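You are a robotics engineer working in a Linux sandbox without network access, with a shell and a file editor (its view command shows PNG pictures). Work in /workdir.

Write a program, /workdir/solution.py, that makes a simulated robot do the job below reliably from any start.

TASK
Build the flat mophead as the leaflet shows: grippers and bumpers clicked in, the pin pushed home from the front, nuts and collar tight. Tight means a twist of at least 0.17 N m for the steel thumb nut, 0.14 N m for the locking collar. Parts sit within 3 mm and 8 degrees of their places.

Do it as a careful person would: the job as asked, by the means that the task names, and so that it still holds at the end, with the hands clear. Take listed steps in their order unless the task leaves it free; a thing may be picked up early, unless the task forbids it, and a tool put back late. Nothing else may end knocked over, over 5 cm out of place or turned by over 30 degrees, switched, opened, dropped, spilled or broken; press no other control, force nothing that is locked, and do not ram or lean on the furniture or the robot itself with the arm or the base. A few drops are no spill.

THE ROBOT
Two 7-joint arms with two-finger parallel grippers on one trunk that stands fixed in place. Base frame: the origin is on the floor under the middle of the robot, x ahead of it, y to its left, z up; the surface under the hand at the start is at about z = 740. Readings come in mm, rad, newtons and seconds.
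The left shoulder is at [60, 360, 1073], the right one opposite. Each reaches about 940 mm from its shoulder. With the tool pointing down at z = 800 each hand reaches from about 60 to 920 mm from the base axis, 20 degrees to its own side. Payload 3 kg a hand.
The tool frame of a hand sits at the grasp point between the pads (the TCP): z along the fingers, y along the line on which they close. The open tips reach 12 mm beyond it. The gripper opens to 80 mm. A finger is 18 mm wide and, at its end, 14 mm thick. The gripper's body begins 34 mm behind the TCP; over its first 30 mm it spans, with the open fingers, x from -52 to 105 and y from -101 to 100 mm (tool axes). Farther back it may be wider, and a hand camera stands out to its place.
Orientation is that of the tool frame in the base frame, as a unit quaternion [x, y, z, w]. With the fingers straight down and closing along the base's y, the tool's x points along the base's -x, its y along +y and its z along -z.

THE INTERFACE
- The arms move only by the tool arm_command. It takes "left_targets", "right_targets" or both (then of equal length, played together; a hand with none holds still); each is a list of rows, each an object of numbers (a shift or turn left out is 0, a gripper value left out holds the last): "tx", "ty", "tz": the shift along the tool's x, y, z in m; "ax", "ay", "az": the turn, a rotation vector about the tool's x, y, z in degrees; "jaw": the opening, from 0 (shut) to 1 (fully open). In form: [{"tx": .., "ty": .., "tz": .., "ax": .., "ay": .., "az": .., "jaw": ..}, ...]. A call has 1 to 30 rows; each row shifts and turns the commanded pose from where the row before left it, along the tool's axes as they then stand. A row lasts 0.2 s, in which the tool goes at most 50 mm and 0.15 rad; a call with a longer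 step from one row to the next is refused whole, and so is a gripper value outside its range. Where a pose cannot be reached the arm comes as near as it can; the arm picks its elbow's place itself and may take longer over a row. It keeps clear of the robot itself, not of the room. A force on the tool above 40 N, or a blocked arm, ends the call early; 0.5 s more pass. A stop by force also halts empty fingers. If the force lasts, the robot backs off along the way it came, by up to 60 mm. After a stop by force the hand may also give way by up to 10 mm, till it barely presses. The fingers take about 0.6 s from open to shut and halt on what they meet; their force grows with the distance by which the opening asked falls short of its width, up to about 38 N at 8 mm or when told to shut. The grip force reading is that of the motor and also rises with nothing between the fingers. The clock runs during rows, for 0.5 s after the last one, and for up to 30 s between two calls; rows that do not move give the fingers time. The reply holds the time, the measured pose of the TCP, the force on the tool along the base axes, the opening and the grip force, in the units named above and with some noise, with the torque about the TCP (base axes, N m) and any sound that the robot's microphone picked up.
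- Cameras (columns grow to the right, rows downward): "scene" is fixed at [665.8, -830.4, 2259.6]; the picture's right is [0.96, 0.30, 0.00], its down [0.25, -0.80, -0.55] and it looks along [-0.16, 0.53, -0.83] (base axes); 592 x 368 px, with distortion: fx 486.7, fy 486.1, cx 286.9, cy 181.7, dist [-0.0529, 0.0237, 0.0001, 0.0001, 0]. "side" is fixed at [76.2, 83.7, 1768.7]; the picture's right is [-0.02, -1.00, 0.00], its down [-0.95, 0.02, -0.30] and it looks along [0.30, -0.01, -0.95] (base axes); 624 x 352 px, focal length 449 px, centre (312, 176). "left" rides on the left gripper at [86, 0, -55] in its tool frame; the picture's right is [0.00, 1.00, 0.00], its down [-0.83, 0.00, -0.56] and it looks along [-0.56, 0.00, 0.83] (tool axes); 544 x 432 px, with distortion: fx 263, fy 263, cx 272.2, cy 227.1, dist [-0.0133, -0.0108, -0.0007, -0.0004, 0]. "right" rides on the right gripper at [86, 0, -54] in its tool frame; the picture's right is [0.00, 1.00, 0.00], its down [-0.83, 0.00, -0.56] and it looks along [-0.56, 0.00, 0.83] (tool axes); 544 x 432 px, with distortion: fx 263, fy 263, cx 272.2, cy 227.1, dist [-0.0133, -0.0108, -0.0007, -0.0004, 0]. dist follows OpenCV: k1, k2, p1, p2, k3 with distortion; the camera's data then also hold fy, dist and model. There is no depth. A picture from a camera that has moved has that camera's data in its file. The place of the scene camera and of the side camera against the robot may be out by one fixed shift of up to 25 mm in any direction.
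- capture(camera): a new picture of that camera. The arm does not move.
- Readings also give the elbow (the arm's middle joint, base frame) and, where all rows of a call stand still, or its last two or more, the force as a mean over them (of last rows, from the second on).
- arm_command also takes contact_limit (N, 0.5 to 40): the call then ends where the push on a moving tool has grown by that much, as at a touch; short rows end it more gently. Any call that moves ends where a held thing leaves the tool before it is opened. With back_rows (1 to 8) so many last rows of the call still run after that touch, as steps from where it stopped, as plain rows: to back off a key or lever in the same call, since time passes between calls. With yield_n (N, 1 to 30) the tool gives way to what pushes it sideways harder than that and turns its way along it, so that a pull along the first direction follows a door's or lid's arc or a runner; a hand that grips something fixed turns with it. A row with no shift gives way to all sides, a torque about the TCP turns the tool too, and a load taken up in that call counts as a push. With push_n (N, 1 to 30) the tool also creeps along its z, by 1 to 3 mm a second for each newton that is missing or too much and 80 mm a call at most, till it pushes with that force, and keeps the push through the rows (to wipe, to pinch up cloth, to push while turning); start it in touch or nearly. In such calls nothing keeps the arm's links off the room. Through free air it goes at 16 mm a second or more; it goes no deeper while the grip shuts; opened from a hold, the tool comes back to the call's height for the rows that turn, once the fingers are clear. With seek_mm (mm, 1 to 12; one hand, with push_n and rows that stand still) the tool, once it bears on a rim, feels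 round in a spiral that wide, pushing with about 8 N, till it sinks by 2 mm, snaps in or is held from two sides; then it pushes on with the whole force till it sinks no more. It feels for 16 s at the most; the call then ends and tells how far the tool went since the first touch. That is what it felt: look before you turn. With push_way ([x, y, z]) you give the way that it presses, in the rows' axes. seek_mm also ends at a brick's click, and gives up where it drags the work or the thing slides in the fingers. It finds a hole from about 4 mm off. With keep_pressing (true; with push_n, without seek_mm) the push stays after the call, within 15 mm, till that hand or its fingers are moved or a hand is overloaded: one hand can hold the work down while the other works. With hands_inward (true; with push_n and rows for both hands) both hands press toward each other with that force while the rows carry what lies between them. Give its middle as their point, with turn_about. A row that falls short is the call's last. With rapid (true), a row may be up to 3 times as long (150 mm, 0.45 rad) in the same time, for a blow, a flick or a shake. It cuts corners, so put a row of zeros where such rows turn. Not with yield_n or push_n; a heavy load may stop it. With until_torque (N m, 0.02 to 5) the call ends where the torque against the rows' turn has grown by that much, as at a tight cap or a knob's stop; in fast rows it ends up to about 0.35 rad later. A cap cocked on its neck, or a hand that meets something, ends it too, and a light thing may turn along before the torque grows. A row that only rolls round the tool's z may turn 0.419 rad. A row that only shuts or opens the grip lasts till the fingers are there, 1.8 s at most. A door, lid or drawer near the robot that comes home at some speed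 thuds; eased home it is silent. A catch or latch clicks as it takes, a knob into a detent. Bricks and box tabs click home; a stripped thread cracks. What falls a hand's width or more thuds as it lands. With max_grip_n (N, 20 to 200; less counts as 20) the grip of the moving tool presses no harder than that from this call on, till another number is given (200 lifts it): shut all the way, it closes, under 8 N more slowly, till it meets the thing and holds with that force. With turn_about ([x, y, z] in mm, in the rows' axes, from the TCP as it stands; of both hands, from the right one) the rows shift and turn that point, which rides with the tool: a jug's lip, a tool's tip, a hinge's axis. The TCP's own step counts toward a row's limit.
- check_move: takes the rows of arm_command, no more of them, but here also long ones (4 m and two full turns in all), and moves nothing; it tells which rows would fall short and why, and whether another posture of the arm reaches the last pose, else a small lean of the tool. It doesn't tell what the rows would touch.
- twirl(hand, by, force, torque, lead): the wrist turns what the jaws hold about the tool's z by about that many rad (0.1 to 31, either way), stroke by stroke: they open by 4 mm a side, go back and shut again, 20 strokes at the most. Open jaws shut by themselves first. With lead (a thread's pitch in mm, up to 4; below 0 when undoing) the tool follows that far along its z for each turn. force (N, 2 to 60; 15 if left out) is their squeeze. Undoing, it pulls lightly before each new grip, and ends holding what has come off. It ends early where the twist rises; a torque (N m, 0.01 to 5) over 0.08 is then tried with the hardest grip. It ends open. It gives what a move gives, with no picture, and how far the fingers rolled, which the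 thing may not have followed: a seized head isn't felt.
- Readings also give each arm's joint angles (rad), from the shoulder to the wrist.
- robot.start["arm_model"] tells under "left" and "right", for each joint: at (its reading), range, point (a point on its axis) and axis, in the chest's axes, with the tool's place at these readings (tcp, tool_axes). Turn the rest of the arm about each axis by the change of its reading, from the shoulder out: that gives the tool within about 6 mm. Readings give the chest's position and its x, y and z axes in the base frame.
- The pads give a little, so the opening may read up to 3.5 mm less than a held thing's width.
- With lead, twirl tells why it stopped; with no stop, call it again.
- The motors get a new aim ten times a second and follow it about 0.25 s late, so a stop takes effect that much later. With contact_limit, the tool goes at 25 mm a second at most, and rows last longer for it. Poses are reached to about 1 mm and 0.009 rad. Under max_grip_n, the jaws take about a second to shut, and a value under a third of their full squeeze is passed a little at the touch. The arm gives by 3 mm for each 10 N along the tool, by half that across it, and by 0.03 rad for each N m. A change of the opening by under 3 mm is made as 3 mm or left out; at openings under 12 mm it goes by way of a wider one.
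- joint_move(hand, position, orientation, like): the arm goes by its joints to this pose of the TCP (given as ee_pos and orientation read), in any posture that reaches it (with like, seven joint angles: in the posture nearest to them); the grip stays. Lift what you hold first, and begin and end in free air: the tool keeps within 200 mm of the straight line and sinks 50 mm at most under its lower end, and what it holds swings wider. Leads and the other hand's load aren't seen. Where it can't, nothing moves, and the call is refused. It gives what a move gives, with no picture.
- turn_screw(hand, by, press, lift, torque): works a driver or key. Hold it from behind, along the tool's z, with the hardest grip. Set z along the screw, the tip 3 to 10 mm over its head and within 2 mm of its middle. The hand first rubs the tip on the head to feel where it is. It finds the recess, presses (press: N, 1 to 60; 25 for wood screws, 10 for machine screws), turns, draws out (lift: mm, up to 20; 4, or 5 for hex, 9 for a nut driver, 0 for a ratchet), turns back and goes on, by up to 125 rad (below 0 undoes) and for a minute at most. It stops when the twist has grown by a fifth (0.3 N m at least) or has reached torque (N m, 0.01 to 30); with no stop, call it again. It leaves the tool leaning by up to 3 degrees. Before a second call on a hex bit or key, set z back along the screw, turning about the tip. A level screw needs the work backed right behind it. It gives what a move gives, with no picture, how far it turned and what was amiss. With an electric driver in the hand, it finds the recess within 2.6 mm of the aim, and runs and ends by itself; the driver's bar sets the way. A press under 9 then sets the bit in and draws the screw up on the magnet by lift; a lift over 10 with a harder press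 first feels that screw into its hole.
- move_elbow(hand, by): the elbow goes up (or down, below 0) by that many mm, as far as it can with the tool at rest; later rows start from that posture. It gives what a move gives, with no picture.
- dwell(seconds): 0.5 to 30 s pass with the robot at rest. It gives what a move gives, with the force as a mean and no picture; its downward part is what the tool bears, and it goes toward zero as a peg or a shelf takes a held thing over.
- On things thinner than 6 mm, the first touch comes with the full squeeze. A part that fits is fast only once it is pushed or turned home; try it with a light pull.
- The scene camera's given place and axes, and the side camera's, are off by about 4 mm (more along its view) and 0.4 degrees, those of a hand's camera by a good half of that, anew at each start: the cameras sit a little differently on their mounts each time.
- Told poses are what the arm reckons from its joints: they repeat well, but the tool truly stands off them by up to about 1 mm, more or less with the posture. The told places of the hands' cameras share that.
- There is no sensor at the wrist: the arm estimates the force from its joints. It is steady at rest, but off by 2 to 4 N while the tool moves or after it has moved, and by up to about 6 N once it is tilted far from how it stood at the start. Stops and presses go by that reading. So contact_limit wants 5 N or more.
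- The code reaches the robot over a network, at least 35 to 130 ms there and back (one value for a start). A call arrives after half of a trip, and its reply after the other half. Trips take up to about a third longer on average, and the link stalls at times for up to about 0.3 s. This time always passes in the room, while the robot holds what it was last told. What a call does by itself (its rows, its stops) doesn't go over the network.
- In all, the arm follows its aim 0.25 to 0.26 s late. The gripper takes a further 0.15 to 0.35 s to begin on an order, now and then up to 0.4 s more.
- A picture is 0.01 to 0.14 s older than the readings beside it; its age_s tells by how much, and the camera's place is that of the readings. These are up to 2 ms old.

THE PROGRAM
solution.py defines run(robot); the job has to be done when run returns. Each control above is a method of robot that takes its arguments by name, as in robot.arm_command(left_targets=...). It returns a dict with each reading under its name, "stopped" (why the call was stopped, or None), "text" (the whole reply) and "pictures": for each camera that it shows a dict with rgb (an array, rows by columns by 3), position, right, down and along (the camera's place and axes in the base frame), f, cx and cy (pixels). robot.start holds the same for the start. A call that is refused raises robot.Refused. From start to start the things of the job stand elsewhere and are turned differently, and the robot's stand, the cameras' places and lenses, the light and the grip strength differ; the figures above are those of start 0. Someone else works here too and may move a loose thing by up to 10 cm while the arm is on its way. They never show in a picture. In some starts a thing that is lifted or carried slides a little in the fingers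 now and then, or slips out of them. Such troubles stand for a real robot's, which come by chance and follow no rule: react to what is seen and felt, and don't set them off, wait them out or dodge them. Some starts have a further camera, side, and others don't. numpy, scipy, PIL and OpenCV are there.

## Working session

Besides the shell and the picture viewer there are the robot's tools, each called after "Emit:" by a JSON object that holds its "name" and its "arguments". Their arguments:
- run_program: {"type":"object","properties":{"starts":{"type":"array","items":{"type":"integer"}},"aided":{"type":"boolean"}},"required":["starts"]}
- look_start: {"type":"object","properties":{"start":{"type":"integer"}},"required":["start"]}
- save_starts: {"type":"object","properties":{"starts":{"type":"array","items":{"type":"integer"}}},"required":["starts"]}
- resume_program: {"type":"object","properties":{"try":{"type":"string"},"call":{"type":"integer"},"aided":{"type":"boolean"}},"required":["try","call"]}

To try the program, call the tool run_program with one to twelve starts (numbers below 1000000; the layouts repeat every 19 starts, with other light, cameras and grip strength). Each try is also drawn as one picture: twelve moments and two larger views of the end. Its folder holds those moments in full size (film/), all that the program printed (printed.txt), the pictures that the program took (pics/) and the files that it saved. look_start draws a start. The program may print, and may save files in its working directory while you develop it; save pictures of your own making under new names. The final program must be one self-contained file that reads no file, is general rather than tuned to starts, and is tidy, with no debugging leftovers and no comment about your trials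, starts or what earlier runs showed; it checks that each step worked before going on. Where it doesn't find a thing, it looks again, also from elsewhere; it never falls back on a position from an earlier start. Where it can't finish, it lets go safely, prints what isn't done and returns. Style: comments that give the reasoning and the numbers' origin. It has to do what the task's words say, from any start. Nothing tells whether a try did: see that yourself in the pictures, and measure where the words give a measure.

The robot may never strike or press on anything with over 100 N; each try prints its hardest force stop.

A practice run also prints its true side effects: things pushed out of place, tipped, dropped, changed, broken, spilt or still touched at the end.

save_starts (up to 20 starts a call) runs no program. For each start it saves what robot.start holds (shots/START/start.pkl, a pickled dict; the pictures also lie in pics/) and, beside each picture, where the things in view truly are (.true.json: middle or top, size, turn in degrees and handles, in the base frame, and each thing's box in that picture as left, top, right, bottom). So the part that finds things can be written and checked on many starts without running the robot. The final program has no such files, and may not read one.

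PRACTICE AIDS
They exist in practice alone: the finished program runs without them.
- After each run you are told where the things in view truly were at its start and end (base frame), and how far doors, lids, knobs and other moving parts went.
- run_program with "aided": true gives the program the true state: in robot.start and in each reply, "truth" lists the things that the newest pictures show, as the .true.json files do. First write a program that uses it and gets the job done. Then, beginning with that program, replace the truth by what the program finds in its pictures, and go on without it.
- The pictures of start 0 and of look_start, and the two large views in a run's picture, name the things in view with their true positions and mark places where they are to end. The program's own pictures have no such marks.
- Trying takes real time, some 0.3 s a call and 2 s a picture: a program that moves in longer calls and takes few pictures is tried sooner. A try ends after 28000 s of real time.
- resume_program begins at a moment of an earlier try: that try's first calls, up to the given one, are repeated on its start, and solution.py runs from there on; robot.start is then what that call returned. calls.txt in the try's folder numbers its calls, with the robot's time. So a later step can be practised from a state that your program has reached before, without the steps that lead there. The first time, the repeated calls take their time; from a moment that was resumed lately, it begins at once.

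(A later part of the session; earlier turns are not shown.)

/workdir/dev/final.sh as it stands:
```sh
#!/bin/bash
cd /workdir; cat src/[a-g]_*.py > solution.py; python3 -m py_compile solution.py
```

```bash
cd /workdir && cat src/f_plan.py
```

```text
# ---------------------------------------------------------------------------------------------
# Planning: which hand takes a part, how, and by which way it gets there
# ---------------------------------------------------------------------------------------------

# start: the part's pose, as the grip counts it. grip: the tool in the part's axes. width: the part's between
# the jaws, or 0 if it is dragged. seat: on the frame, or None if the part is only laid elsewhere. place: where it
# goes, or None if it has tumbled and is to be stood up. flipped: if it is taken with the forearm rolled over.
Plan = namedtuple('Plan', 'cost thing arm start grip width seat place flipped', defaults=[False])
PIN_TILT = -40      # with the camera up, hand and camera clear the socket while the pin goes in
PIN_STANDOFF = 90   # so far in front of its seat, the pin's tip is well clear of the socket
PIN_REST = Pose((0, 0, 7.0), rot('y', 6))
PIN_HOLD = PIN_REST.inv @ downward((-16.5, 0, 16), 180, PIN_TILT)    # the tips stay behind the head's underside
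MEETING = (520, 0, TABLE + 240)     # where a part changes hands: there they clear the socket, however they are rolled
BACK = Pose((0, 0, -100))           # from where each hand comes to it


def plain_grip(kind, hold, tilt):
    """The tool's pose in a standing part's axes. A tilted hand turns about the middle of its hold, 6 mm past
    the TCP, and rises by as much as the corner of its tips would sink."""
    (yaw, x, y, _), angle = hold, np.radians(abs(tilt))
    height = PARTS[kind].height - 6 + 9 * np.sin(angle) - 6.4 * (1 - np.cos(angle))
    return downward((x, y, height), yaw, tilt) @ Pose((0, 0, -6))


def grip_of(thing, hold, tilt):
    """The pin is taken by the middle of its head, however it dips."""
    grip = plain_grip(thing.kind, hold, tilt)
    return thing.pose.inv @ level(*thing.pose((-8, 0, 0)), thing.pose.yaw) @ grip if thing.kind == 'pin' else grip


@functools.cache
def any_grips(kind):
    """The grips from all sides for which a part's own shape leaves room: each with a price for holding it
    by an edge or an end, the tool's pose in the part's axes, and the width."""
    cloud, grips = np.vstack([solid.outline(np.ones(3), 3)[0] for solid in SHAPES[kind]]), []
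    for (pinch, width), angle, flip, back in itertools.product(PINCHES[kind], range(0, 360, 10), (0, 180), (2, 6, 10)):
        grip = pinch @ Pose(R=rot('y', angle) @ rot('z', flip)) @ Pose((0, 0, -back))
        if min(box.distance(grip.inv(cloud)).min() for box in hand(width + 4)) > 0.5:
            grips.append((back + norm(pinch.p - PINCHES[kind][0][0].p) / 4, grip, width))
    return grips


def stands_up(grip, width, room):
    """If a hand with this grip can stand its part on the table: from above, with room under the hand's body."""
    return grip.R[2, 2] < -0.57 and lowest(grip, BODY) > room and lowest(grip, fingers(width)) > room - 9


@functools.cache
def hand_solid(width):
    """A hand with the room that its fingers need to open, and points on its edges."""
    boxes = BODY + fingers(width) + fingers(width + 12)
    return boxes, np.vstack([box.outline(None, 5 + norm(box.hi - box.lo) / 20)[0] for box in boxes])


def hands_gap(between, widths):
    """How far two hands stay apart, the second at this pose in the axes of the first; 0 if it is under 2.5 mm."""
    (boxes, points), (other_boxes, other_points) = map(hand_solid, widths)
    gap = np.inf
    for solids, cloud in ((boxes, between(other_points)), (other_boxes, between.inv(points))):
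        for box in solids:
            gap = min(gap, box.distance(cloud).min())
            if gap < 2.5:
                return 0.0
    return gap


@functools.cache
def second_grips(kind, grip, width):
    """The handiest plain grips on a part that another hand holds, each with a price and a width."""
    options = []
    for tilt, hold, turn in itertools.product((0, -12, 12, -22, 22, -35), PARTS[kind].holds, copies(kind, Pose())):
        second = turn @ plain_grip(kind, hold, tilt)
        if len(options) < 12 and grip.R[:, 2] @ second.R[:, 2] < 0.2:
            gap = hands_gap(grip.inv @ second, (round(width), hold[3]))
            options += [(abs(tilt) / 2 + max(9 - gap, 0) ** 2 / 2, second, hold[3])] if gap else []
    return sorted(options, key=lambda option: option[0])[:4]


def at_rest(kind, spot, yaw):
    return level(*spot, TABLE, yaw) @ (PIN_REST if kind == 'pin' else Pose())


def copies(kind, pose):
    """The poses in which a part looks just the same."""
    step = 15 if kind in ROUND else 360 if kind in ('clamp', 'pin') else 180
    return [pose @ level(0, 0, 0, yaw) for yaw in range(0, 360, step)]


def cheapest(options):
    best = min(options, key=lambda option: option[0], default=(np.inf,))
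    return best if np.isfinite(best[0]) else None


class Planner:
    def __init__(self, bench, arms):
        self.bench, self.arms = bench, arms

    def cost(self, arm, tool, width, skip=(), lifts=(0, 50, 115), flipped=False):
        """How awkward it is to come down to this pose of the tool: inf if it can't be done."""
        boxes = hand(width)
        if arm.side * tool.p[1] < -210 or lowest(tool, BODY) < TABLE + 8:
            return np.inf
        rooms = np.minimum.reduce([self.bench.rooms(tool.raised(lift), boxes, skip) for lift in (0, 25, 50)])
        if rooms.min() < -2:
            return np.inf
        # Tight places count most, and a reach across to the other side a little.
        return (self.strain(arm, [tool.raised(lift) for lift in lifts[::-1]], flipped)
                + (np.maximum(12 - rooms, 0) ** 2).sum() / 8 + max(-arm.side * tool.p[1], 0) / 50)

    def strain(self, arm, tools, flipped=False):
        """How awkward it is for the arm to take the tool straight through these poses."""
        joints, leeway = None, np.inf
        for tool in tools:
            joints = arm.solve(tool, joints, flipped)
            if joints is None or self.bench.arm_room(arm, joints) < 5:
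                return np.inf
            leeway = min(leeway, arm.leeway(joints))
        # Joints near their ends count, a twisted wrist, and an elbow that swings out over a straight wrist.
        return 40 * max(0.3 - leeway, 0) + abs(joints[6] - arm.limits[6].mean()) / 2 + 15 * abs(joints[2])

    def pickings(self, thing, arms, holds, tilts):
        """The ways to take a part, the plainest first: each with its price, the hand, the grip and the width."""
        ways = [(abs(tilt) + 0.5 * norm(hold[1:3]) + 4 * (hold[3] != holds[0][3]),
                 arm, grip_of(thing, hold, tilt), hold[3])
                for tilt in tilts for hold in holds for arm in arms]
        return sorted(ways, key=lambda way: way[0])

    def transfer(self, thing, goals, holds, tilts=(0, -12, 12, -22, 22), arms=None):
        """The best way for one hand to take a part to one of the goals, each a seat (or None) and a pose."""
        # The pin's rest is made for the fingers to pass beside the pin.
        skip = [thing] + self.bench.clutter_at(thing.pose.p) * (thing.kind == 'pin')
        best = None
        for price, arm, grip, width in self.pickings(thing, arms or self.arms, holds, tilts):
            if best and best.cost < price + 3:
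                break
            pick = cheapest((self.cost(arm, pose @ grip, width + 12, skip), pose)
                            for pose in copies(thing.kind, thing.pose))
            put = pick and cheapest((self.cost(arm, pose @ grip, width + 10, [thing], (0, 60, 90)), seat, pose)
                                    for seat, goal in goals for pose in copies(thing.kind, goal))
            if put and not (best and best.cost < price + pick[0] + put[0]):
                best = Plan(price + pick[0] + put[0], thing, arm, pick[1], grip, width, *put[1:])
        return best

    def mounting(self, thing):
        if thing.kind == 'pin':
            return self.pinning(thing)
        # A part is pushed home, so it is held near its middle.
        goals = [(seat, self.bench.frame.pose @ seat) for seat in self.bench.open_seats(thing.kind)]
        return self.transfer(thing, goals, [hold for hold in PARTS[thing.kind].holds if norm(hold[1:3]) < 20])

    def pinning(self, thing):
        """The pin lies too low to be taken at the slant at which it goes in, unless there is room
        round it. So it is first laid at a free spot; this plans for that, by a hand that can go on."""
        def regrip(arm, place, laying=None):
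            hold = place @ PIN_HOLD
            laying = laying or downward(hold.p, hold.yaw)
            return (self.cost(arm, hold, 24, [thing]) + self.strain(arm, [laying.raised(60), laying, hold])
                    + norm(place.p - thing.pose.p) / 100)

        spots = self.bench.free_spots(thing.pose.p, 48, [thing])[:180:3]
        places = [at_rest('pin', spot, yaw) for spot in spots for yaw in (180, 135, 225)]
        plans = []
        for arm in self.arms:
            home, ahead = (self.bench.frame.pose @ PIN_SEAT @ Pose((-gap, 0, 0)) @ PIN_HOLD
                           for gap in (0, PIN_STANDOFF))
            cost = self.cost(arm, ahead, 14, [thing], (0, 50), True)
            if np.isfinite(cost) and arm.solve(home, flipped=True) is not None:
                for place in sorted(places, key=functools.partial(regrip, arm))[:5]:
                    plan = self.transfer(thing, [(None, place)], PARTS['pin'].holds[:1], (0, -12, 12, -22, -35), [arm])
                    if plan:
                        whole = plan.cost + cost + regrip(arm, place, place @ plan.grip)
                        plans.append(plan._replace(cost=whole, seat=PIN_SEAT))
        return cheapest(plans)

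    def handy_places(self, thing, arms, away=None):
        """Free places where a part is easy to take again, the nearest first, and far from the point away."""
        kind = thing.kind
        yaws = (180,) if kind == 'pin' else (0, 90, 180, 270) if kind == 'clamp' else (0,) if kind in ROUND else (0, 90)
        spots = [spot for spot in self.bench.free_spots(thing.pose.p, 62, [thing])
                 if away is None or norm(spot - away[:2]) > 160]
        for spot, yaw in itertools.product(spots[:240:3], yaws):
            place = at_rest(kind, spot, yaw)
            grip = grip_of(Thing(kind, place), PARTS[kind].holds[0], 0)
            if any(self.cost(arm, pose @ grip, 45, [thing]) < 4 for pose in copies(kind, place)[::3] for arm in arms):
                yield place

    def relay(self, thing, away=None):
        goals = [(None, place) for place in itertools.islice(self.handy_places(thing, self.arms, away), 8)]
        return self.transfer(thing, goals, PARTS[thing.kind].holds, (0, -12, 12, -22, 22, -35))

    def righting(self, thing):
        """A way to take a part that has tumbled, such that the same hand can stand it up, or else the other one."""
        ways, best = [], None
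        for (price, grip, width), pose in itertools.product(any_grips(thing.kind), copies(thing.kind, thing.pose)):
            # The hand comes from within 50 degrees of plumb, and its jaws close all but level.
            _, roll, pitch = np.abs(np.degrees(np.arcsin(np.clip(pose.R[2] @ grip.R, -1, 1))))
            from_above = pitch > 40 and pose.R[2] @ grip.R[:, 2] < 0
            if from_above and roll < 22 and lowest(pose @ grip, fingers(width + 12)) > TABLE + 3.5:
                direct = stands_up(grip, width, 10)
                ways.append((price + (90 - pitch) / 4 + roll / 2 + 40 * (not direct), pose, grip, width, direct))
        # Clutter close by may be no more than the part's shadow; at a price, the hand may feel if that is so.
        shade = self.bench.clutter_at(thing.middle)
        skips = [([thing], 0)] + [([thing] + shade, 60)] * bool(shade)
        for price, pose, grip, width, direct in sorted(ways, key=lambda way: way[0]):
            if best and best.cost < price + 12:
                break
            for (skip, risk), arm, flipped in itertools.product(skips, self.arms, (False, True)):
                bound = best.cost if best else np.inf
                if price + risk + 15 * flipped < bound and (direct or second_grips(thing.kind, grip, width)):
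                    cost = price + risk + 15 * flipped + self.cost(arm, pose @ grip, width + 12, skip, flipped=flipped)
                    if cost < bound - 3 and not direct:
                        cost += (self.meeting(arm, thing.kind, grip, width) or [np.inf])[0] / 2
                    if cost < bound - 3:
                        best = Plan(cost, thing, arm, pose, grip, width, None, None, flipped)
        return best

    def dragging(self):
        """A way to draw a part that has tumbled from where no fingers get round it, by 25 mm toward the most room."""
        plans = []
        for thing in (thing for thing in self.bench.loose if thing.tipped):
            others = np.vstack([other.cloud for other in self.bench.things if other is not thing])
            others = others[np.linalg.norm(others - thing.middle, axis=1) < 150]
            outline = Box(*zip(*np.percentile(thing.pose.inv(thing.cloud), (0, 100), axis=0)))
            top = thing.cloud[np.linalg.norm((thing.cloud - thing.middle)[:, :2], axis=1) < 16, 2].max()
            for yaw in range(0, 360, 30):
                shift = rot('z', yaw) @ (0, 25, 0)
                room = sum(outline.distance(thing.pose.inv(others - share * shift)).min(initial=30)
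                           for share in (0.3, 1))
                # The tips' long side lies along the way, so that a part that rolls stays under them.
                # At the foot of something tall the hand leans away from it, and bears with the tips' edge.
                for arm, (turn, tilt) in itertools.product(self.arms, ((0, 0), (180, 0), (90, -25), (270, 25))):
                    tool = downward((*thing.middle[:2], top), yaw + turn, tilt) @ Pose((-9 * np.sign(tilt), 0, -TIPS))
                    cost = max(self.cost(arm, pose, 12, [thing]) for pose in (tool, tool.moved(shift))) / 5 - room
                    grip, place = thing.pose.inv @ tool, thing.pose.moved(shift)
                    plans.append(Plan(cost + abs(tilt), thing, arm, thing.pose, grip, 0, None, place))
        return cheapest(plans)

    def meeting(self, giver, kind, grip, width):
        """How the other hand takes over a held part: the cost, the giver's pose, the new grip and its width."""
        taker, options = self.arms[giver is self.arms[0]], []
        for price, second, second_width in second_grips(kind, grip, width):
            # The hands face each other across the robot's middle, at the roll that suits both arms.
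            facing = grip.inv @ second
            turn = Rotation.align_vectors([(0, -giver.side, 0)], [(0, 0, 1) - facing.R[:, 2]])[0].as_matrix()
            for offer in (Pose(MEETING, rot('y', roll) @ turn) for roll in range(0, 360, 20)):
                strain = sum(self.strain(arm, [tool @ BACK, tool])
                             for arm, tool in ((giver, offer), (taker, offer @ facing)))
                options.append((price + strain, offer, second, second_width))
        return cheapest(options)

    def next_move(self, kind, moved):
        """The handiest part of a kind and its seat, or else a move that brings that nearer.
        What was moved before is not moved again."""
        things = sorted((thing for thing in self.bench.loose if thing.kind == kind), key=lambda thing: thing.tipped)
        # A part that has tumbled may lie on the frame, or on the one that is wanted, so it comes first.
        plan = next(filter(None, (self.righting(thing) for thing in self.bench.loose if thing.tipped)), None)
        if plan or not things:
            return plan
        plan = cheapest(filter(None, (self.mounting(thing) for thing in things if not thing.tipped)))
        if plan and plan.cost < 50:
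            return plan
        thing = plan.thing if plan else things[0]
        relay = None if thing in moved or thing.tipped else self.relay(thing)
        if plan or relay:
            return relay if not plan or relay and relay.cost + 25 < plan.cost else plan
        others = [other for other in self.bench.loose if other is not thing and other not in moved and not other.tipped]
        others = [other for other in others
                  if norm(other.pose.p - thing.pose.p) < (130 if other.kind == 'socket' else 90)]
        return next(filter(None, (self.relay(other, thing.pose.p) for other in others)), None)

    def freeing_pin(self):
        """A move for the pin, if it lies where the built-up frame will bar the hand from it."""
        pins = [thing for thing in self.bench.loose if thing.kind == 'pin']
        later = copy.copy(self.bench)
        later.loose = pins
        later.set_built([(kind, seat) for kind in list(PARTS)[:-2] for seat in PARTS[kind].seats])
        later.frame.pad = 15    # the frame is loose, and the work on it may shift it by a centimetre
        return None if not pins or Planner(later, self.arms).relay(pins[0]) else self.relay(pins[0])

    def putting_down(self, arm):
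        """A free place for what a hand holds: upright if the grip allows it, and else as it lay."""
        thing, rest = arm.load, at_rest(arm.load.kind, (0, 0), 0)
        if thing.tipped and not stands_up(arm.inhand.inv, arm.width, 5):
            rest = Pose((0, 0, TABLE + thing.pose.p[2] - thing.cloud[:, 2].min()), thing.pose.R)
        handy = [place.p[:2] for place in itertools.islice(self.handy_places(thing, [arm], self.bench.frame.pose.p), 8)]
        for spot in handy + self.bench.free_spots(arm.pose.p, 50)[::3]:
            places = (level(*spot, 0, yaw) @ rest for yaw in range(0, 360, 30))
            best = cheapest((self.cost(arm, place.raised(6) @ arm.inhand.inv, arm.width + 10), place)
                            for place in places)
            if best:
                return best[1]
        raise Trouble(f'there is no free place for the {PARTS[thing.kind].name}')

    def pressing(self, kind, seat):
        """The hand, and its pose with the low edge of the shut tips on a part that clicks in."""
        place, best = self.bench.frame.pose @ seat, None
        for tilt in (0, -12, 12, -22, 22):
            tips = (downward(place((0, 0, CLICKED[kind])), place.yaw + yaw, tilt) for yaw in range(0, 360, 15))
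            tools = [tip @ Pose((-9 * np.sign(tilt), 0, -TIPS)) for tip in tips]
            options = [(self.cost(arm, tool, 0, [self.bench.frame], (0, 50)) + abs(tilt), arm, tool)
                       for arm in self.arms for tool in tools]
            best = cheapest(options + [best] * bool(best))
            if best and best[0] < abs(tilt) + 12:
                break
        return best

    def screwing(self, kind, tcp):
        """The hand, the yaw at which its strokes begin, and their length."""
        yaws, width, options = np.arange(-180, 180, 20), PARTS[kind].holds[0][3] + 12, []
        for arm in self.arms:
            # The part in the jaws is the frame's own, so the frame is left out.
            costs = np.array([self.cost(arm, downward(tcp, yaw), width, [self.bench.frame], (0, 50)) for yaw in yaws])
            for first, steps in itertools.product(range(len(yaws)), (8, 6, 4, 2)):
                cost = costs[first - np.arange(steps + 1)].max() + 3 * (8 - steps)
                options.append((cost, arm, yaws[first], 20 * steps))
        return cheapest(options)

    def clear_way(self, arm, first, last):
        """If hand, load and wrist stay clear while the joints go evenly from one posture to the other."""
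        boxes = hand(arm.width)
        if arm.load:
            points = (arm.inhand @ arm.load.pose.inv)(arm.load.cloud)
            boxes.append(Box(*zip(points.min(0), points.max(0))))
        # The socket topples at a touch, and the joints don't keep in step exactly, so it gets a wide berth.
        tall = np.vstack([np.empty((0, 3))] + [thing.cloud[thing.cloud[:, 2] > TABLE + 60]
                                               for thing in self.bench.things if thing.kind != 'leaflet'])
        corners, rooms = np.vstack([box.corners for box in boxes]), []
        for share in np.linspace(0, 1, int(np.abs(last - first).max() / 0.04) + 3):
            joints = first + share * (last - first)
            tool = arm.forward(joints)[0]
            if any((box.distance(tool.inv(tall)) < 40).any() for box in boxes):
                return False
            rooms.append(min(self.bench.rooms(tool, boxes).min(), self.bench.arm_room(arm, joints) + 10,
                             tool(corners)[:, 2].min() - TABLE - 10))
        # The ends may lie nearer to a wall or to the leaflet than the way between them should.
        return min(rooms) > max(8, min(20, rooms[0] - 3, rooms[-1] - 3))

    def routes(self, arm, goal, flipped=False):
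        """The clear ways, the lowest first: the pose to rise to, and the pose and posture to go to,
        over the goal. What slips from a low hand does not fall far."""
        rises = sorted({max(arm.pose.p[2], TABLE + height) for height in (0, 65, 95, 130, 170, 230, 290)})
        falls = sorted({max(goal.p[2], TABLE + height) for height in (0, 95, 130, 170, 230, 290)})
        firsts = {z: arm.solve(arm.pose.at_height(z), arm.joints) if z > arm.pose.p[2] else arm.joints for z in rises}
        lasts = {z: arm.solve(goal.at_height(z), flipped=flipped) for z in falls}
        start = arm.pose
        for rise, fall in sorted(itertools.product(rises, falls), key=lambda pair: 2 * pair[0] + pair[1]):
            if firsts[rise] is not None and lasts[fall] is not None and self.clear_way(arm, firsts[rise], lasts[fall]):
                yield start.at_height(rise), goal.at_height(fall), lasts[fall]
```

```bash
cd /workdir && sed -n 1,330p src/g_job.py
```

```text
# ---------------------------------------------------------------------------------------------
# The job
# ---------------------------------------------------------------------------------------------

# The fork and the socket sit with play, so what goes onto them is aimed at them, not at the frame.
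BASES = {'socket': ('fork', FORK_SEAT, (3, 3, 1, 1, 0.3, 1)), 'pin': ('fork', FORK_SEAT, (2, 2, 1, 0.3, 0.3, 1)),
         'collar': ('socket', SOCKET_SEAT, (3, 3, 1, 1, 1, 1))}
# The x, y and tilt of the left hand. From these, each spot of the table shows at least twice, past the fingers.
LOOKOUTS = [(440, 370, -20), (440, 250, -32), (440, 125, -20),
            (670, 125, -20), (620, 210, 0), (620, 370, 0), (670, 370, -20)]
TRIES = 8       # for each step


class Job:
    def __init__(self, robot):
        self.link = Link(robot)
        self.arms = [Arm(self.link, name) for name in ('left', 'right')]
        self.bench = Bench()
        self.planner = Planner(self.bench, self.arms)
        self.surveys = 0
        self.pin_is_free = False
        self.troubled = set()   # the kinds that were in hand when a step went wrong; one may lie upside down

    # Getting about and looking round

    def other(self, arm):
        return self.arms[arm is self.arms[0]]

    def try_routes(self, arm, goal, flipped=False):
        for start, end, joints in itertools.islice(self.planner.routes(arm, goal, flipped), 8):
            arm.go(start)
            if arm.posture(end, joints):
                # A load may have swivelled on the way, and hang lower.
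                arm.go(goal, contact_limit=12)
                return True
        return False

    def travel(self, arm, goal, flipped=False):
        if not self.try_routes(arm, goal, flipped):
            self.park(arm)
            if not self.try_routes(arm, goal, flipped):
                raise Trouble(f'there is no clear way for the {arm.name} hand')

    def park(self, arm):
        if norm(arm.pose.to(arm.parked)) > 5 and not self.try_routes(arm, arm.parked):
            # With no way known to be clear, the one that begins high is the safest.
            arm.line(arm.pose.at_height(max(arm.pose.p[2], TABLE + 220)))
            arm.swing(arm.parked)

    def survey(self, leniency=0.0):
        """Each hand looks down on its half of the table from the lookouts; every other time, from beside them."""
        shift = np.array([-30, -45, 0]) * (self.surveys % 2)
        self.surveys += 1
        views = []
        for arm in self.arms:
            self.park(arm)
        for arm in self.arms:
            arm.jaw(80)
            own = []
            for x, y, tilt in LOOKOUTS + shift:
                arm.swing(downward((x, y * arm.side, arm.parked.p[2]), 0, tilt))
                own.append(arm.look())
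            arm.swing(arm.parked)
            if arm.tint is None:
                arm.calibrate(own)
            views += own
        self.bench.survey(views, leniency)

    def refit(self, thing, views):
        """Places a loose part more exactly. From afar, the socket's turn and the clamp's ends are in doubt.
        If it lies flat, the table fixes its height, so that the last view is enough."""
        kind, yaws = thing.kind, {'socket': range(0, 180, 30), 'clamp': (0, 180)}.get(thing.kind, (0,))
        askew = is_askew(kind, thing.pose)
        views = views if askew else views[-1:]
        fits = [fit_widely(views, thing.shape, thing.pose @ level(0, 0, 0, yaw), slack_at_rest(kind, thing.pose, 4, 8),
                           self.bench.hiding(thing)) for yaw in yaws]
        best = max(fits, key=lambda fit: fit.share + 0.03 * (fit is fits[0]))
        # On the frame, chance meets up to 0.6 of the edges of a nut that isn't there.
        if best.share < (0.6 if kind == 'nut' and len(views) > 1 else 0.42):
            raise Trouble(f'the {PARTS[kind].name} is not where it was')
        if askew and len(views) == 1:
            # One picture misjudges depth, so the part goes along the line of sight to the height that it had.
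            seen = best.pose(middle_of(kind))
            sight = seen - views[0].camera.p
            best.pose = best.pose.moved(sight * (thing.middle[2] - seen[2]) / sight[2])
        thing.move(best.pose if kind == 'pin' or askew else best.pose.at_height(thing.pose.p[2]))

    def refit_frame(self, view, others):
        """The frame is loose, and work on it shifts it by a few mm."""
        frame = self.bench.frame

        def fit_from(*shift):
            guess = frame.pose @ level(*shift)
            return fit_shape([view], frame.shape, guess, (3, 3, 1.5, 0.3, 0.3, 1), others, (8, 5, 3, 2))

        fit, enough = fit_from(0, 0, 0), 40     # fewer edge points than that tell nothing, for chance can meet them
        if fit.count < enough:
            return
        if fit.share < 0.6:
            fits = (fit_from(*shift) for shift in mesh((-8, 0, 8), (-8, 0, 8), [0], (-2.5, 0, 2.5)))
            fit = best_fit(fit for fit in fits if fit.count >= enough)
        if fit.share < 0.5:
            raise Trouble('the frame is not where it was')
        frame.move(level(*fit.pose.p[:2], TABLE, fit.pose.yaw))

    # Taking and leaving

    def approach(self, planning):
        """Plans, looks from high up and from near by, and plans anew till the part lies as the plan has it."""
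        def is_near(pose, planned):
            return norm(planned.to(pose)[:3]) < 8 and norm(planned.to(pose)[3:]) < 12

        for _ in range(4):
            plan = planning()
            if plan is None:
                raise Trouble('the part was not found, or no hand can get at it')
            arm, thing = plan.arm, plan.thing
            thing.move(plan.start)
            self.bench.sought.add(thing)
            self.park(self.other(arm))
            self.travel(arm, (plan.start @ plan.grip).raised(115), plan.flipped)
            arm.jaw(plan.width + 12)
            high = arm.look()
            self.bench.check_unmoved(high)
            self.refit(thing, [high])
            if is_near(thing.pose, plan.start):
                arm.go((thing.pose @ plan.grip).raised(45), rest=1)
                near = arm.look()
                self.refit(thing, [high, near])
                if thing.tipped or thing.kind in self.bench.handled | self.troubled:
                    thing.move(settled(thing.kind, true_way_up([near], thing.kind, thing.pose)))
            if is_near(thing.pose, plan.start):
                return plan
        raise Trouble(f'the {PARTS[thing.kind].name} looks different each time')

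    def take(self, plan):
        arm, thing = plan.arm, plan.thing
        grasp = thing.pose @ plan.grip
        # The way down lies in the jaws' plane, which leans only for a part that has tumbled.
        arm.go(grasp.raised(30).moved(-30 * grasp.R[2, 1] * grasp.R[:, 1]), stride=8)
        if arm.feel(grasp, 8, 4):
            if arm.pose.p[2] > grasp.p[2] + 4:
                raise Trouble(f'something is in the way at the {PARTS[thing.kind].name}')
            arm.go(arm.pose.raised(1))
        self.grip(arm, thing, plan.width)

    def drag(self, plan):
        """Draws or rolls a part out of a tight place, under the shut tips."""
        arm, top = plan.arm, plan.thing.pose @ plan.grip
        self.bench.handled.add(plan.thing.kind)
        arm.jaw(0)
        arm.go(top.raised(12))
        if not arm.feel(top.raised(-5)):
            raise Trouble(f'the tips do not meet the {PARTS[plan.thing.kind].name}')
        down = (-arm.pose.R[2]).tolist()
        arm.line(arm.pose, arm.pose.moved(plan.place.p - plan.start.p), stride=3, push_n=6, push_way=down)
        arm.withdraw()
        self.survey()

    def shut(self, arm, thing, width):
        self.bench.handled.add(thing.kind)
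        opening = arm.width
        arm.jaw(0)
        met = arm.width
        # The pads give. A part that stands lies square in the jaws; one that has tumbled may be held askew.
        if not -2.5 < met - width < (2.5 if thing.tipped else 1.6):
            arm.jaw(opening)    # the fingers went in freely at this opening, so they carry nothing off at it
            raise Trouble(f'the jaws shut on {met} mm, not on the {PARTS[thing.kind].name}')

    def grip(self, arm, thing, width):
        """Shuts the jaws, measures the part's pose in them while the table still fixes its height, and lifts it."""
        self.shut(arm, thing, width)
        view = arm.look()
        arm.load, arm.inhand, arm.held_width = thing, self.measure_grip(view, thing), arm.width
        self.bench.loose.remove(thing)
        arm.sighted = self.sight_load(arm, view, arm.inhand)
        arm.go(arm.pose.raised(26), stride=15)      # clear of the socket's stand
        if abs(arm.width - arm.held_width) > 3:
            self.set_down(arm)
            raise Trouble(f'the {PARTS[thing.kind].name} slides down in the fingers')

    def measure_grip(self, view, thing):
        """The pose in the tool's axes of a part that has been gripped, and thereby drawn to the jaws' middle."""
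        pose, slack = thing.pose, slack_at_rest(thing.kind, thing.pose, 2, 3)
        if thing.kind == 'pin':
            # The highlight along its shaft passes for an edge, so the fit is held to the jaws' line.
            pose, slack = Pose(pose.p, rot('z', wrap(view.tool.yaw - pose.yaw, 180)) @ pose.R), (2, 0.1, 1.5, 0, 4, 0.7)
        if not thing.tipped:
            pose = pose.moved(-view.tool.inv(pose.p)[1] * view.tool.R[:, 1])
        return view.tool.inv @ fit_widely([view], thing.shape, pose, slack, self.bench.hiding(thing)).pose

    def sight_load(self, arm, view, inhand):
        """The held part's pose in the tool as one picture gives it. It can slide along the pads and
        swivel between them."""
        shape = [Placed(solid, inhand, True) for solid in arm.load.shape]
        fit = fit_widely([view], shape, view.tool, (3, 0.15, 3, 0.5, 5, 0.5))
        return Fit(view.tool.inv @ fit.pose @ inhand, fit.share, fit.edges)

    def follow_load(self, arm, view):
        """Checks that the part is still held. One picture misjudges depth, so only a plain shift of
        the outline from where it was first seen counts as a slide."""
        name = PARTS[arm.load.kind].name
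        if abs(arm.width - arm.held_width) > 3:
            raise Trouble(f'the {name} has slipped from the fingers')
        now = self.sight_load(arm, view, arm.sighted.pose)
        slide = now.pose @ arm.sighted.pose.inv
        slid = any(np.abs(e.misses(view.tool @ slide) - e.misses(view.tool)).max() > 2.5 for e in now.edges)
        # A like background takes away up to 40 % of the edges; a new pose has to be better proven.
        if now.share < (0.75 if slid else 0.5) * arm.sighted.share:
            raise Trouble(f'the {name} has shifted far in the fingers')
        if slid:
            arm.inhand, arm.sighted = slide @ arm.inhand, now
        return [(arm.load.shape, view.tool @ arm.inhand)]

    def let_go(self, arm, gap=10):
        thing, pose = arm.load, arm.pose @ arm.inhand
        arm.load = None
        arm.jaw(arm.width + gap)
        return thing, pose

    def set_down(self, arm):
        """Puts the load down by feel, however it sits in the jaws."""
        arm.feel(arm.pose.at_height(TABLE), 6, 2.5)
        self.let_go(arm)

    def lay(self, arm, place, gap=10):
        """Sets the load on the table and opens the jaws."""
        self.travel(arm, (place @ arm.inhand.inv).raised(60))
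        self.follow_load(arm, arm.look())
        goal = place @ arm.inhand.inv
        arm.feel(goal.raised(5), 8, 4) or arm.feel(goal.raised(-4))
        if arm.pose.p[2] > goal.p[2] + 7:
            self.bench.fixed.append(clutter(place.p[:2] + mesh((-20, 20), (-20, 20))))
            raise Trouble('the free spot is taken')
        thing, pose = self.let_go(arm, gap)
        thing.move(at_rest(thing.kind, pose.p[:2], place.yaw))
        self.bench.loose.append(thing)
        return thing

    def move_aside(self, plan):
        if not plan.width:
            return self.drag(plan)
        self.take(plan)
        if plan.place is None:
            return self.stand_up(plan.arm)
        self.lay(plan.arm, plan.place)
        plan.arm.withdraw()

    def stand_up(self, arm):
        """Stands a part that had tumbled on the table, and looks for what it may have hidden."""
        if not stands_up(arm.inhand.inv, arm.width, 5):
            arm = self.hand_over(arm)
        self.lay(arm, self.planner.putting_down(arm))
        arm.withdraw()
        self.survey()

    def hand_over(self, giver):
        """Passes the load to the other hand, which takes it by its top, and returns that hand."""
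        taker, thing = self.other(giver), giver.load
        plan = self.planner.meeting(giver, thing.kind, giver.inhand.inv, giver.width)
        if plan is None:
            raise Trouble(f'the other hand has no room to take the {PARTS[thing.kind].name}')
        _, offer, grip, width = plan
        self.travel(giver, offer @ BACK)
        taker.jaw(width + 12)
        self.travel(taker, offer @ giver.inhand @ grip @ BACK)
        try:
            giver.go(offer, rest=1)
            self.follow_load(giver, giver.look())
            grasp = giver.pose @ giver.inhand @ grip
            taker.go(grasp @ Pose((0, 0, -45)), rest=1)
            if taker.feel(grasp, 8, 4):
                raise Trouble(f'the {taker.name} hand does not pass round the {PARTS[thing.kind].name}')
            self.shut(taker, thing, width)
            giver.load, taker.load, taker.inhand, taker.held_width = None, thing, grip.inv, taker.width
        finally:
            empty = giver if taker.load else taker
            empty.jaw(empty.width + 10)
            empty.line(empty.pose @ BACK, stride=10)
            self.park(empty)
        taker.sighted = self.sight_load(taker, taker.look(), taker.inhand)
        return taker

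    # Putting together

    def aim(self, arm, seat, turn=Pose()):
        """Looks, and tells where the tool must be for its load to sit in the seat."""
        view, kind = arm.look(), arm.load.kind
        held = self.follow_load(arm, view)
        self.refit_frame(view, held)
        place = self.bench.frame.pose @ seat
        if kind == 'pin' and not self.bench.socket_stands([view], held):
            raise Trouble('the socket does not stand in the fork')
        if kind in BASES:
            seen = self.seat_by_base(view, kind, seat, held)
            place = level(*seen.p[:2], seen.p[2] if kind == 'pin' else place.p[2], seen.yaw)
        return place @ turn @ arm.inhand.inv

    def seat_by_base(self, view, kind, seat, others=()):
        """Where a seat is, going by the part that carries it."""
        base, base_seat, slack = BASES[kind]
        fit = self.bench.fit_built([view], base, base_seat, slack, others)
        if fit.share < 0.4:
            raise Trouble(f'the {PARTS[base].name} is not in its place')
        return fit.pose @ base_seat.inv @ seat

    def mount(self, plan):
        """Lowers the held part into its seat, pushes it home and lets go."""
        arm, kind, seat, snaps = plan.arm, plan.thing.kind, plan.seat, self.link.snaps
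        part, start = PARTS[kind], seat.raised(THREADS[kind].length if kind in THREADS else 0)
        turn = level(0, 0, 0, plan.place.yaw - (self.bench.frame.pose @ seat).yaw)
        goal = self.bench.frame.pose @ start @ turn @ arm.inhand.inv
        self.travel(arm, goal.raised(part.entry + 45))
        goal = self.aim(arm, start, turn)
        for _ in range(3):
            arm.go(goal.raised(part.entry + 10), rest=1)
            goal = self.aim(arm, start, turn)
            if self.lower(arm, goal, kind):
                break
            arm.feel(arm.pose.at_height(goal.p[2] + part.entry + 10), 10, 4)
        else:
            raise Trouble(f'the {part.name} does not go in')
        self.let_go(arm)
        self.bench.set_built(self.bench.built + [(kind, seat)])
        arm.withdraw()
        if kind in CLICKED and self.link.snaps > snaps:
            self.bench.fast.append(seat)
        else:
```

```bash
cd /workdir && sed -n 331,620p src/g_job.py
```

```text
            self.inspect(arm, kind, seat, start @ turn)

    def lower(self, arm, goal, kind):
        """Goes down till the part bears, pushes, and tells if it got home. On a rim it feels round for the way in."""
        part, snaps = PARTS[kind], self.link.snaps

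        def home():
            return self.link.snaps > snaps or arm.pose.p[2] - goal.p[2] < 2.5

        arm.go(goal.raised(part.entry + 3), stride=3)
        if not arm.feel(goal.raised(-4)) and kind == 'collar':
            # It looks the same either way up, but upside down it slides past the start of the thread.
            arm.withdraw()
            arm.inhand = arm.inhand @ over(kind)
            self.hand_over(arm)
            raise Trouble('the collar was upside down')
        if kind in CLICKED or not home():
            # A part that has only caught on a chamfer goes on; a search would then drag the frame about.
            arm.push(part.push)
        if not home():
            arm.push(8, seek_mm=4)
            if kind in CLICKED:
                arm.push(part.push)
        return home()

    def inspect(self, arm, kind, seat, expected):
        """Checks by sight that a part has stayed where it was left."""
        view = arm.look()
        self.refit_frame(view, [])
        slack = (2, 2, 2, 1, 1, 2 * (kind not in ROUND))
        fit = self.bench.fit_built([view], kind, seat, slack, offsets=[seat.inv @ expected])
        if fit.share < 0.3 or norm((self.bench.frame.pose @ expected).to(fit.pose)[:3]) > 5:
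            self.bench.strike_off(seat)
            raise Trouble(f'the {PARTS[kind].name} does not sit in its place')

    def press(self, kind, seat):
        """Clicks in, with the shut tips, a part that was not heard to click in the fingers."""
        plan = self.planner.pressing(kind, seat)
        if plan is None:
            raise Trouble(f'no hand has room to press the {PARTS[kind].name}')
        _, arm, top = plan
        snaps = self.link.snaps
        self.park(self.other(arm))
        self.travel(arm, top.raised(45))
        arm.jaw(0)
        for force in (30, 33, 33):
            arm.go(top.raised(9))
            arm.feel(top.raised(-4))
            arm.push(force)
            if self.link.snaps > snaps:
                break
        else:
            print(f'A {PARTS[kind].name} made no click when pressed; it may have been in already.')
        arm.go(top.raised(50))
        self.bench.fast.append(seat)

    def screw(self, kind, seat):
        """Screws a nut or the collar down in strokes, and tightens it."""
        thread, width = THREADS[kind], PARTS[kind].holds[0][3]
        tcp = (self.bench.frame.pose @ seat).raised(thread.height).p
        plan = self.planner.screwing(kind, tcp)
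        if plan is None:
            raise Trouble(f'no hand has room to turn the {PARTS[kind].name}')
        _, arm, yaw, stroke = plan
        self.park(self.other(arm))
        self.travel(arm, downward(tcp, yaw).raised(50))
        arm.jaw(width + 10)
        view = arm.look()
        self.bench.check_unmoved(view)
        self.refit_frame(view, [])
        heights = [level(0, 0, up) for up in np.linspace(0, thread.length, 3)]
        fit = self.bench.fit_built([view], kind, seat, (2, 2, 1, 0, 0, 0), offsets=heights)
        if fit.share < 0.5:
            raise Trouble(f'the {PARTS[kind].name} is not on its thread')
        ready = downward((*fit.pose.p[:2], tcp[2]), yaw)
        arm.go(ready.raised(25))
        if arm.feel(ready, 8, 4) and arm.pose.p[2] > tcp[2] + 3:
            raise Trouble(f'the fingers do not pass round the {PARTS[kind].name}')

        def twist(angle, torque):
            """One stroke at a time, so that the hand stays where it has room. Tells if the torque was met."""
            reply = self.link.call('twirl', hand=arm.name, by=np.radians(angle), torque=torque, lead=thread.pitch)
            arm.go(ready)
            return 'torque asked' in (reply['stopped'] or '')

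        if not any(twist(stroke, thread.tight) for _ in range(int(2 * 360 * thread.length / thread.pitch / stroke))):
            raise Trouble(f'the {PARTS[kind].name} does not get tight')
        # Half as much again for margin, or as much as the pads can give before they slip.
        twist(30, 1.6 * thread.tight)
        arm.withdraw()
        self.inspect(arm, kind, seat, seat)
        self.bench.fast.append(seat)
        if kind == 'collar':
            self.bench.fast.remove(PIN_SEAT)    # twisting the collar works the pin out a little

    def insert_pin(self, plan):
        arm, helper = plan.arm, self.other(plan.arm)
        self.regrip_pin(plan)
        self.travel(arm, self.bench.frame.pose @ PIN_SEAT @ Pose((-PIN_STANDOFF, 0, 0)) @ arm.inhand.inv, flipped=True)
        goal = self.aim(arm, PIN_SEAT)
        way = (self.bench.frame.pose @ PIN_SEAT).R[:, 0]
        try:
            self.hold_frame(helper)
            self.feed_pin(arm, goal, way)
            self.let_go(arm)
            self.bench.set_built(self.bench.built + [('pin', PIN_SEAT)])
            arm.go(arm.pose.moved(-30 * way), rest=1)
            self.push_pin_home(arm, 0)
        finally:
            helper.line(helper.pose.raised(70))
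            self.park(helper)
            arm.line(arm.pose.moved(-20 * way), stride=10)      # so that the hand can rise past the socket

    def regrip_pin(self, plan):
        """Lays the pin at the planned spot, and takes it again at the slant at which it goes in."""
        arm = plan.arm
        # The jaws open by 2 mm a side only, so that the pin can't roll off while the hand tilts.
        pin = self.lay(arm, plan.place, 4)
        arm.go(arm.pose.raised(2), (pin.pose @ PIN_HOLD).raised(3), rest=1)
        self.refit(pin, [arm.look()])
        grasp = at_rest('pin', pin.pose.p[:2], plan.place.yaw) @ PIN_HOLD
        arm.go(grasp.raised(3))
        if arm.feel(grasp.raised(-4), 5, 1):
            arm.go(arm.pose.raised(1.2), rest=1)
        self.grip(arm, pin, plan.width)

    def feed_pin(self, arm, goal, way):
        """Aims, and feeds the held pin through the fork and the socket till it is all but home."""
        def gap():
            return (goal.p - arm.pose.p) @ way

        def is_in(within):
            """A pin that has slid off the cheek also gets ahead, but off the hole's line."""
            return gap() < within and norm(np.cross(goal.p - arm.pose.p, way)) < 5

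        for _ in range(3):
            for ahead in (50, 41):
                arm.go(goal.moved(-ahead * way), rest=1)
                goal = self.aim(arm, PIN_SEAT)
            arm.go(goal.moved(-36 * way), rest=1)
            arm.feel(goal.moved(2 * way), 6)
            if not is_in(28):
                arm.push(12, way, seek_mm=3)
            if is_in(28):
                # It catches as it enters the rear cheek. The held frame stands 14 N.
                arm.feel(goal.moved(4 * way), PARTS['pin'].push, 1)
            if is_in(8):
                return
            arm.line(arm.pose.moved((gap() - 50) * way), stride=3)
        raise Trouble('the pin does not go in')

    def hold_frame(self, arm):
        """Presses the loose frame to the table, on a rear gripper, turned to keep clear of the other hand."""
        frame = self.bench.frame.pose
        spot = frame((-arm.side * RING_X, RING_Y, PLATE + CLICKED['gripper'] + TIPS))
        top = downward(spot, frame.yaw + 90 - arm.side * 140)
        arm.jaw(0)
        self.travel(arm, top.raised(70))
        arm.go(top.raised(6))
        arm.feel(top.raised(-4))
        arm.push(30, keep_pressing=True)

    def push_pin_home(self, arm, least):
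        """With the hand in front of the pin: pushes it in with the shut tips, so many times at least
        and till it is seen to be home. A picture places its head to about 1.5 mm."""
        for pushes in range(4):
            view = arm.look()
            self.refit_frame(view, [])
            home, fit = self.seat_by_base(view, 'pin', PIN_SEAT), self.bench.fit_pin([view])
            if fit.share < 0.4:
                raise Trouble('the pin is not in the fork')
            out = -home.to(fit.pose)[0]
            if out < 2.5 and pushes >= least:
                self.bench.fast.append(PIN_SEAT)
                return
            # At this slant the tips' front edge lies 15 mm ahead of the TCP and 3.7 mm under it.
            touch = level(*home.p, home.yaw) @ downward((-PIN_HEAD - 15, 0, 3.7), 180, PIN_TILT)
            way, back = home.R[:, 0], arm.pose
            arm.jaw(0)
            arm.go(touch.moved(-(out + 6) * way), rest=1)
            arm.feel(touch.moved(1.5 * way), 6 + out, 1)
            arm.go(back, rest=1)
            arm.jaw(30)
        raise Trouble('the pin is not home')

    def return_to_pin(self):
        before = self.bench.frame.pose @ PIN_SEAT @ Pose((-35, 0, 0)) @ PIN_HOLD
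        best = cheapest((self.planner.cost(arm, before, 30, [self.bench.frame], (0, 50), True), arm)
                        for arm in self.arms)
        if best is None:
            raise Trouble('no hand gets in front of the pin')
        arm = best[1]
        self.park(self.other(arm))
        arm.jaw(30)
        self.travel(arm, before.moved(before.R[:, 2] * (-30, -30, 0)), flipped=True)
        arm.go(before, rest=1)
        self.push_pin_home(arm, 1)

    # The steps, and what is done when one goes wrong

    def free_pin(self):
        if self.planner.freeing_pin():
            self.move_aside(self.approach(self.planner.freeing_pin))
        self.pin_is_free = True

    def fit_part(self, kind):
        """Puts one more part of a kind on the frame, after any moves that it takes to get at it."""
        moved = []
        self.bench.expect(kind)
        while len(moved) < 6:
            plan = self.approach(lambda: self.planner.next_move(kind, moved) or self.planner.dragging())
            if plan.seat is not None:
                self.take(plan)
                return self.insert_pin(plan) if kind == 'pin' else self.mount(plan)
            self.move_aside(plan)
            moved.append(plan.thing)
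        raise Trouble(f'no hand can get at the {PARTS[kind].name}')

    def to_do(self):
        """The steps that remain, in the leaflet's order, each with its name."""
        if not self.pin_is_free:
            yield 'making room for the pin', self.free_pin
        for kind, part in PARTS.items():
            seats = [seat for built, seat in self.bench.built if built == kind]
            names = [f'{part.name} {k + 1}' if len(part.seats) > 1 else f'the {part.name}'
                     for k in range(len(part.seats))]
            for name, seat in zip(names, seats):
                if seat in self.bench.fast:
                    continue
                if kind in CLICKED:
                    yield f'clicking in {name}', functools.partial(self.press, kind, seat)
                elif kind in THREADS:
                    yield f'tightening {name}', functools.partial(self.screw, kind, seat)
                elif kind == 'pin':
                    yield 'pushing the pin home', self.return_to_pin
            for name in names[len(seats):]:
                yield f'fitting {name}', functools.partial(self.fit_part, kind)

    def stand_clear(self, anywhere=False):
        """Lays what is held at a free place, or just where it is, and takes the hands away."""
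        for arm in sorted(self.arms, key=lambda arm: arm.pose.p[2]):
            if arm.load and arm.width > 8:
                if not anywhere:
                    arm.feel(arm.pose.at_height(max(arm.pose.p[2], TABLE + 110)), 15, 5)
                    self.travel(arm, (self.planner.putting_down(arm) @ arm.inhand.inv).raised(60))
                self.set_down(arm)
            arm.load = None
            if arm.pose.p[2] < TABLE + 160:
                arm.jaw(arm.width + 6)
                arm.line(arm.pose.raised(50))
            self.park(arm)

    def work(self):
        """Does step after step. After a trouble it clears the hands, looks round anew and sees what remains."""
        troubles, in_doubt = Counter(), True
        while True:
            name, step = next(self.to_do(), (None, None))
            if step is None or troubles[name] == TRIES:
                return
            try:
                if in_doubt:
                    self.stand_clear(anywhere=troubles[name] > 3)
                    self.survey(0.04 * np.clip(troubles[name] - 1, 0, 4))
                else:
                    step()
                    self.bench.handled.clear()
                in_doubt = False
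            except MISHAPS as trouble:
                print(f'Trouble in {name}: {trouble}.')
                troubles[name] += 1
                self.troubled |= self.bench.handled
                in_doubt = True


def run(robot):
    job = Job(robot)
    job.work()
    for anywhere in (False, True):
        try:
            job.stand_clear(anywhere)
            break
        except MISHAPS as trouble:
            print(f'The hands are not clear: {trouble}.')
    undone = [name for name, _ in job.to_do()]
    print(f"Not done: {', '.join(undone)}." if undone else 'The mophead is built.')
```

```bash
cd /workdir && dev/final.sh && grep -nE "open\(|pickle|truth|DROP|log\(" solution.py | grep -v "np.log" ; wc -l solution.py; awk 'length>120' solution.py | wc -l; cp solution.py keep/final_065.py; md5sum solution.py
```

```text
2328 solution.py
0
b16478d4b9d8d050fa3d59e07194eb95  solution.py
```

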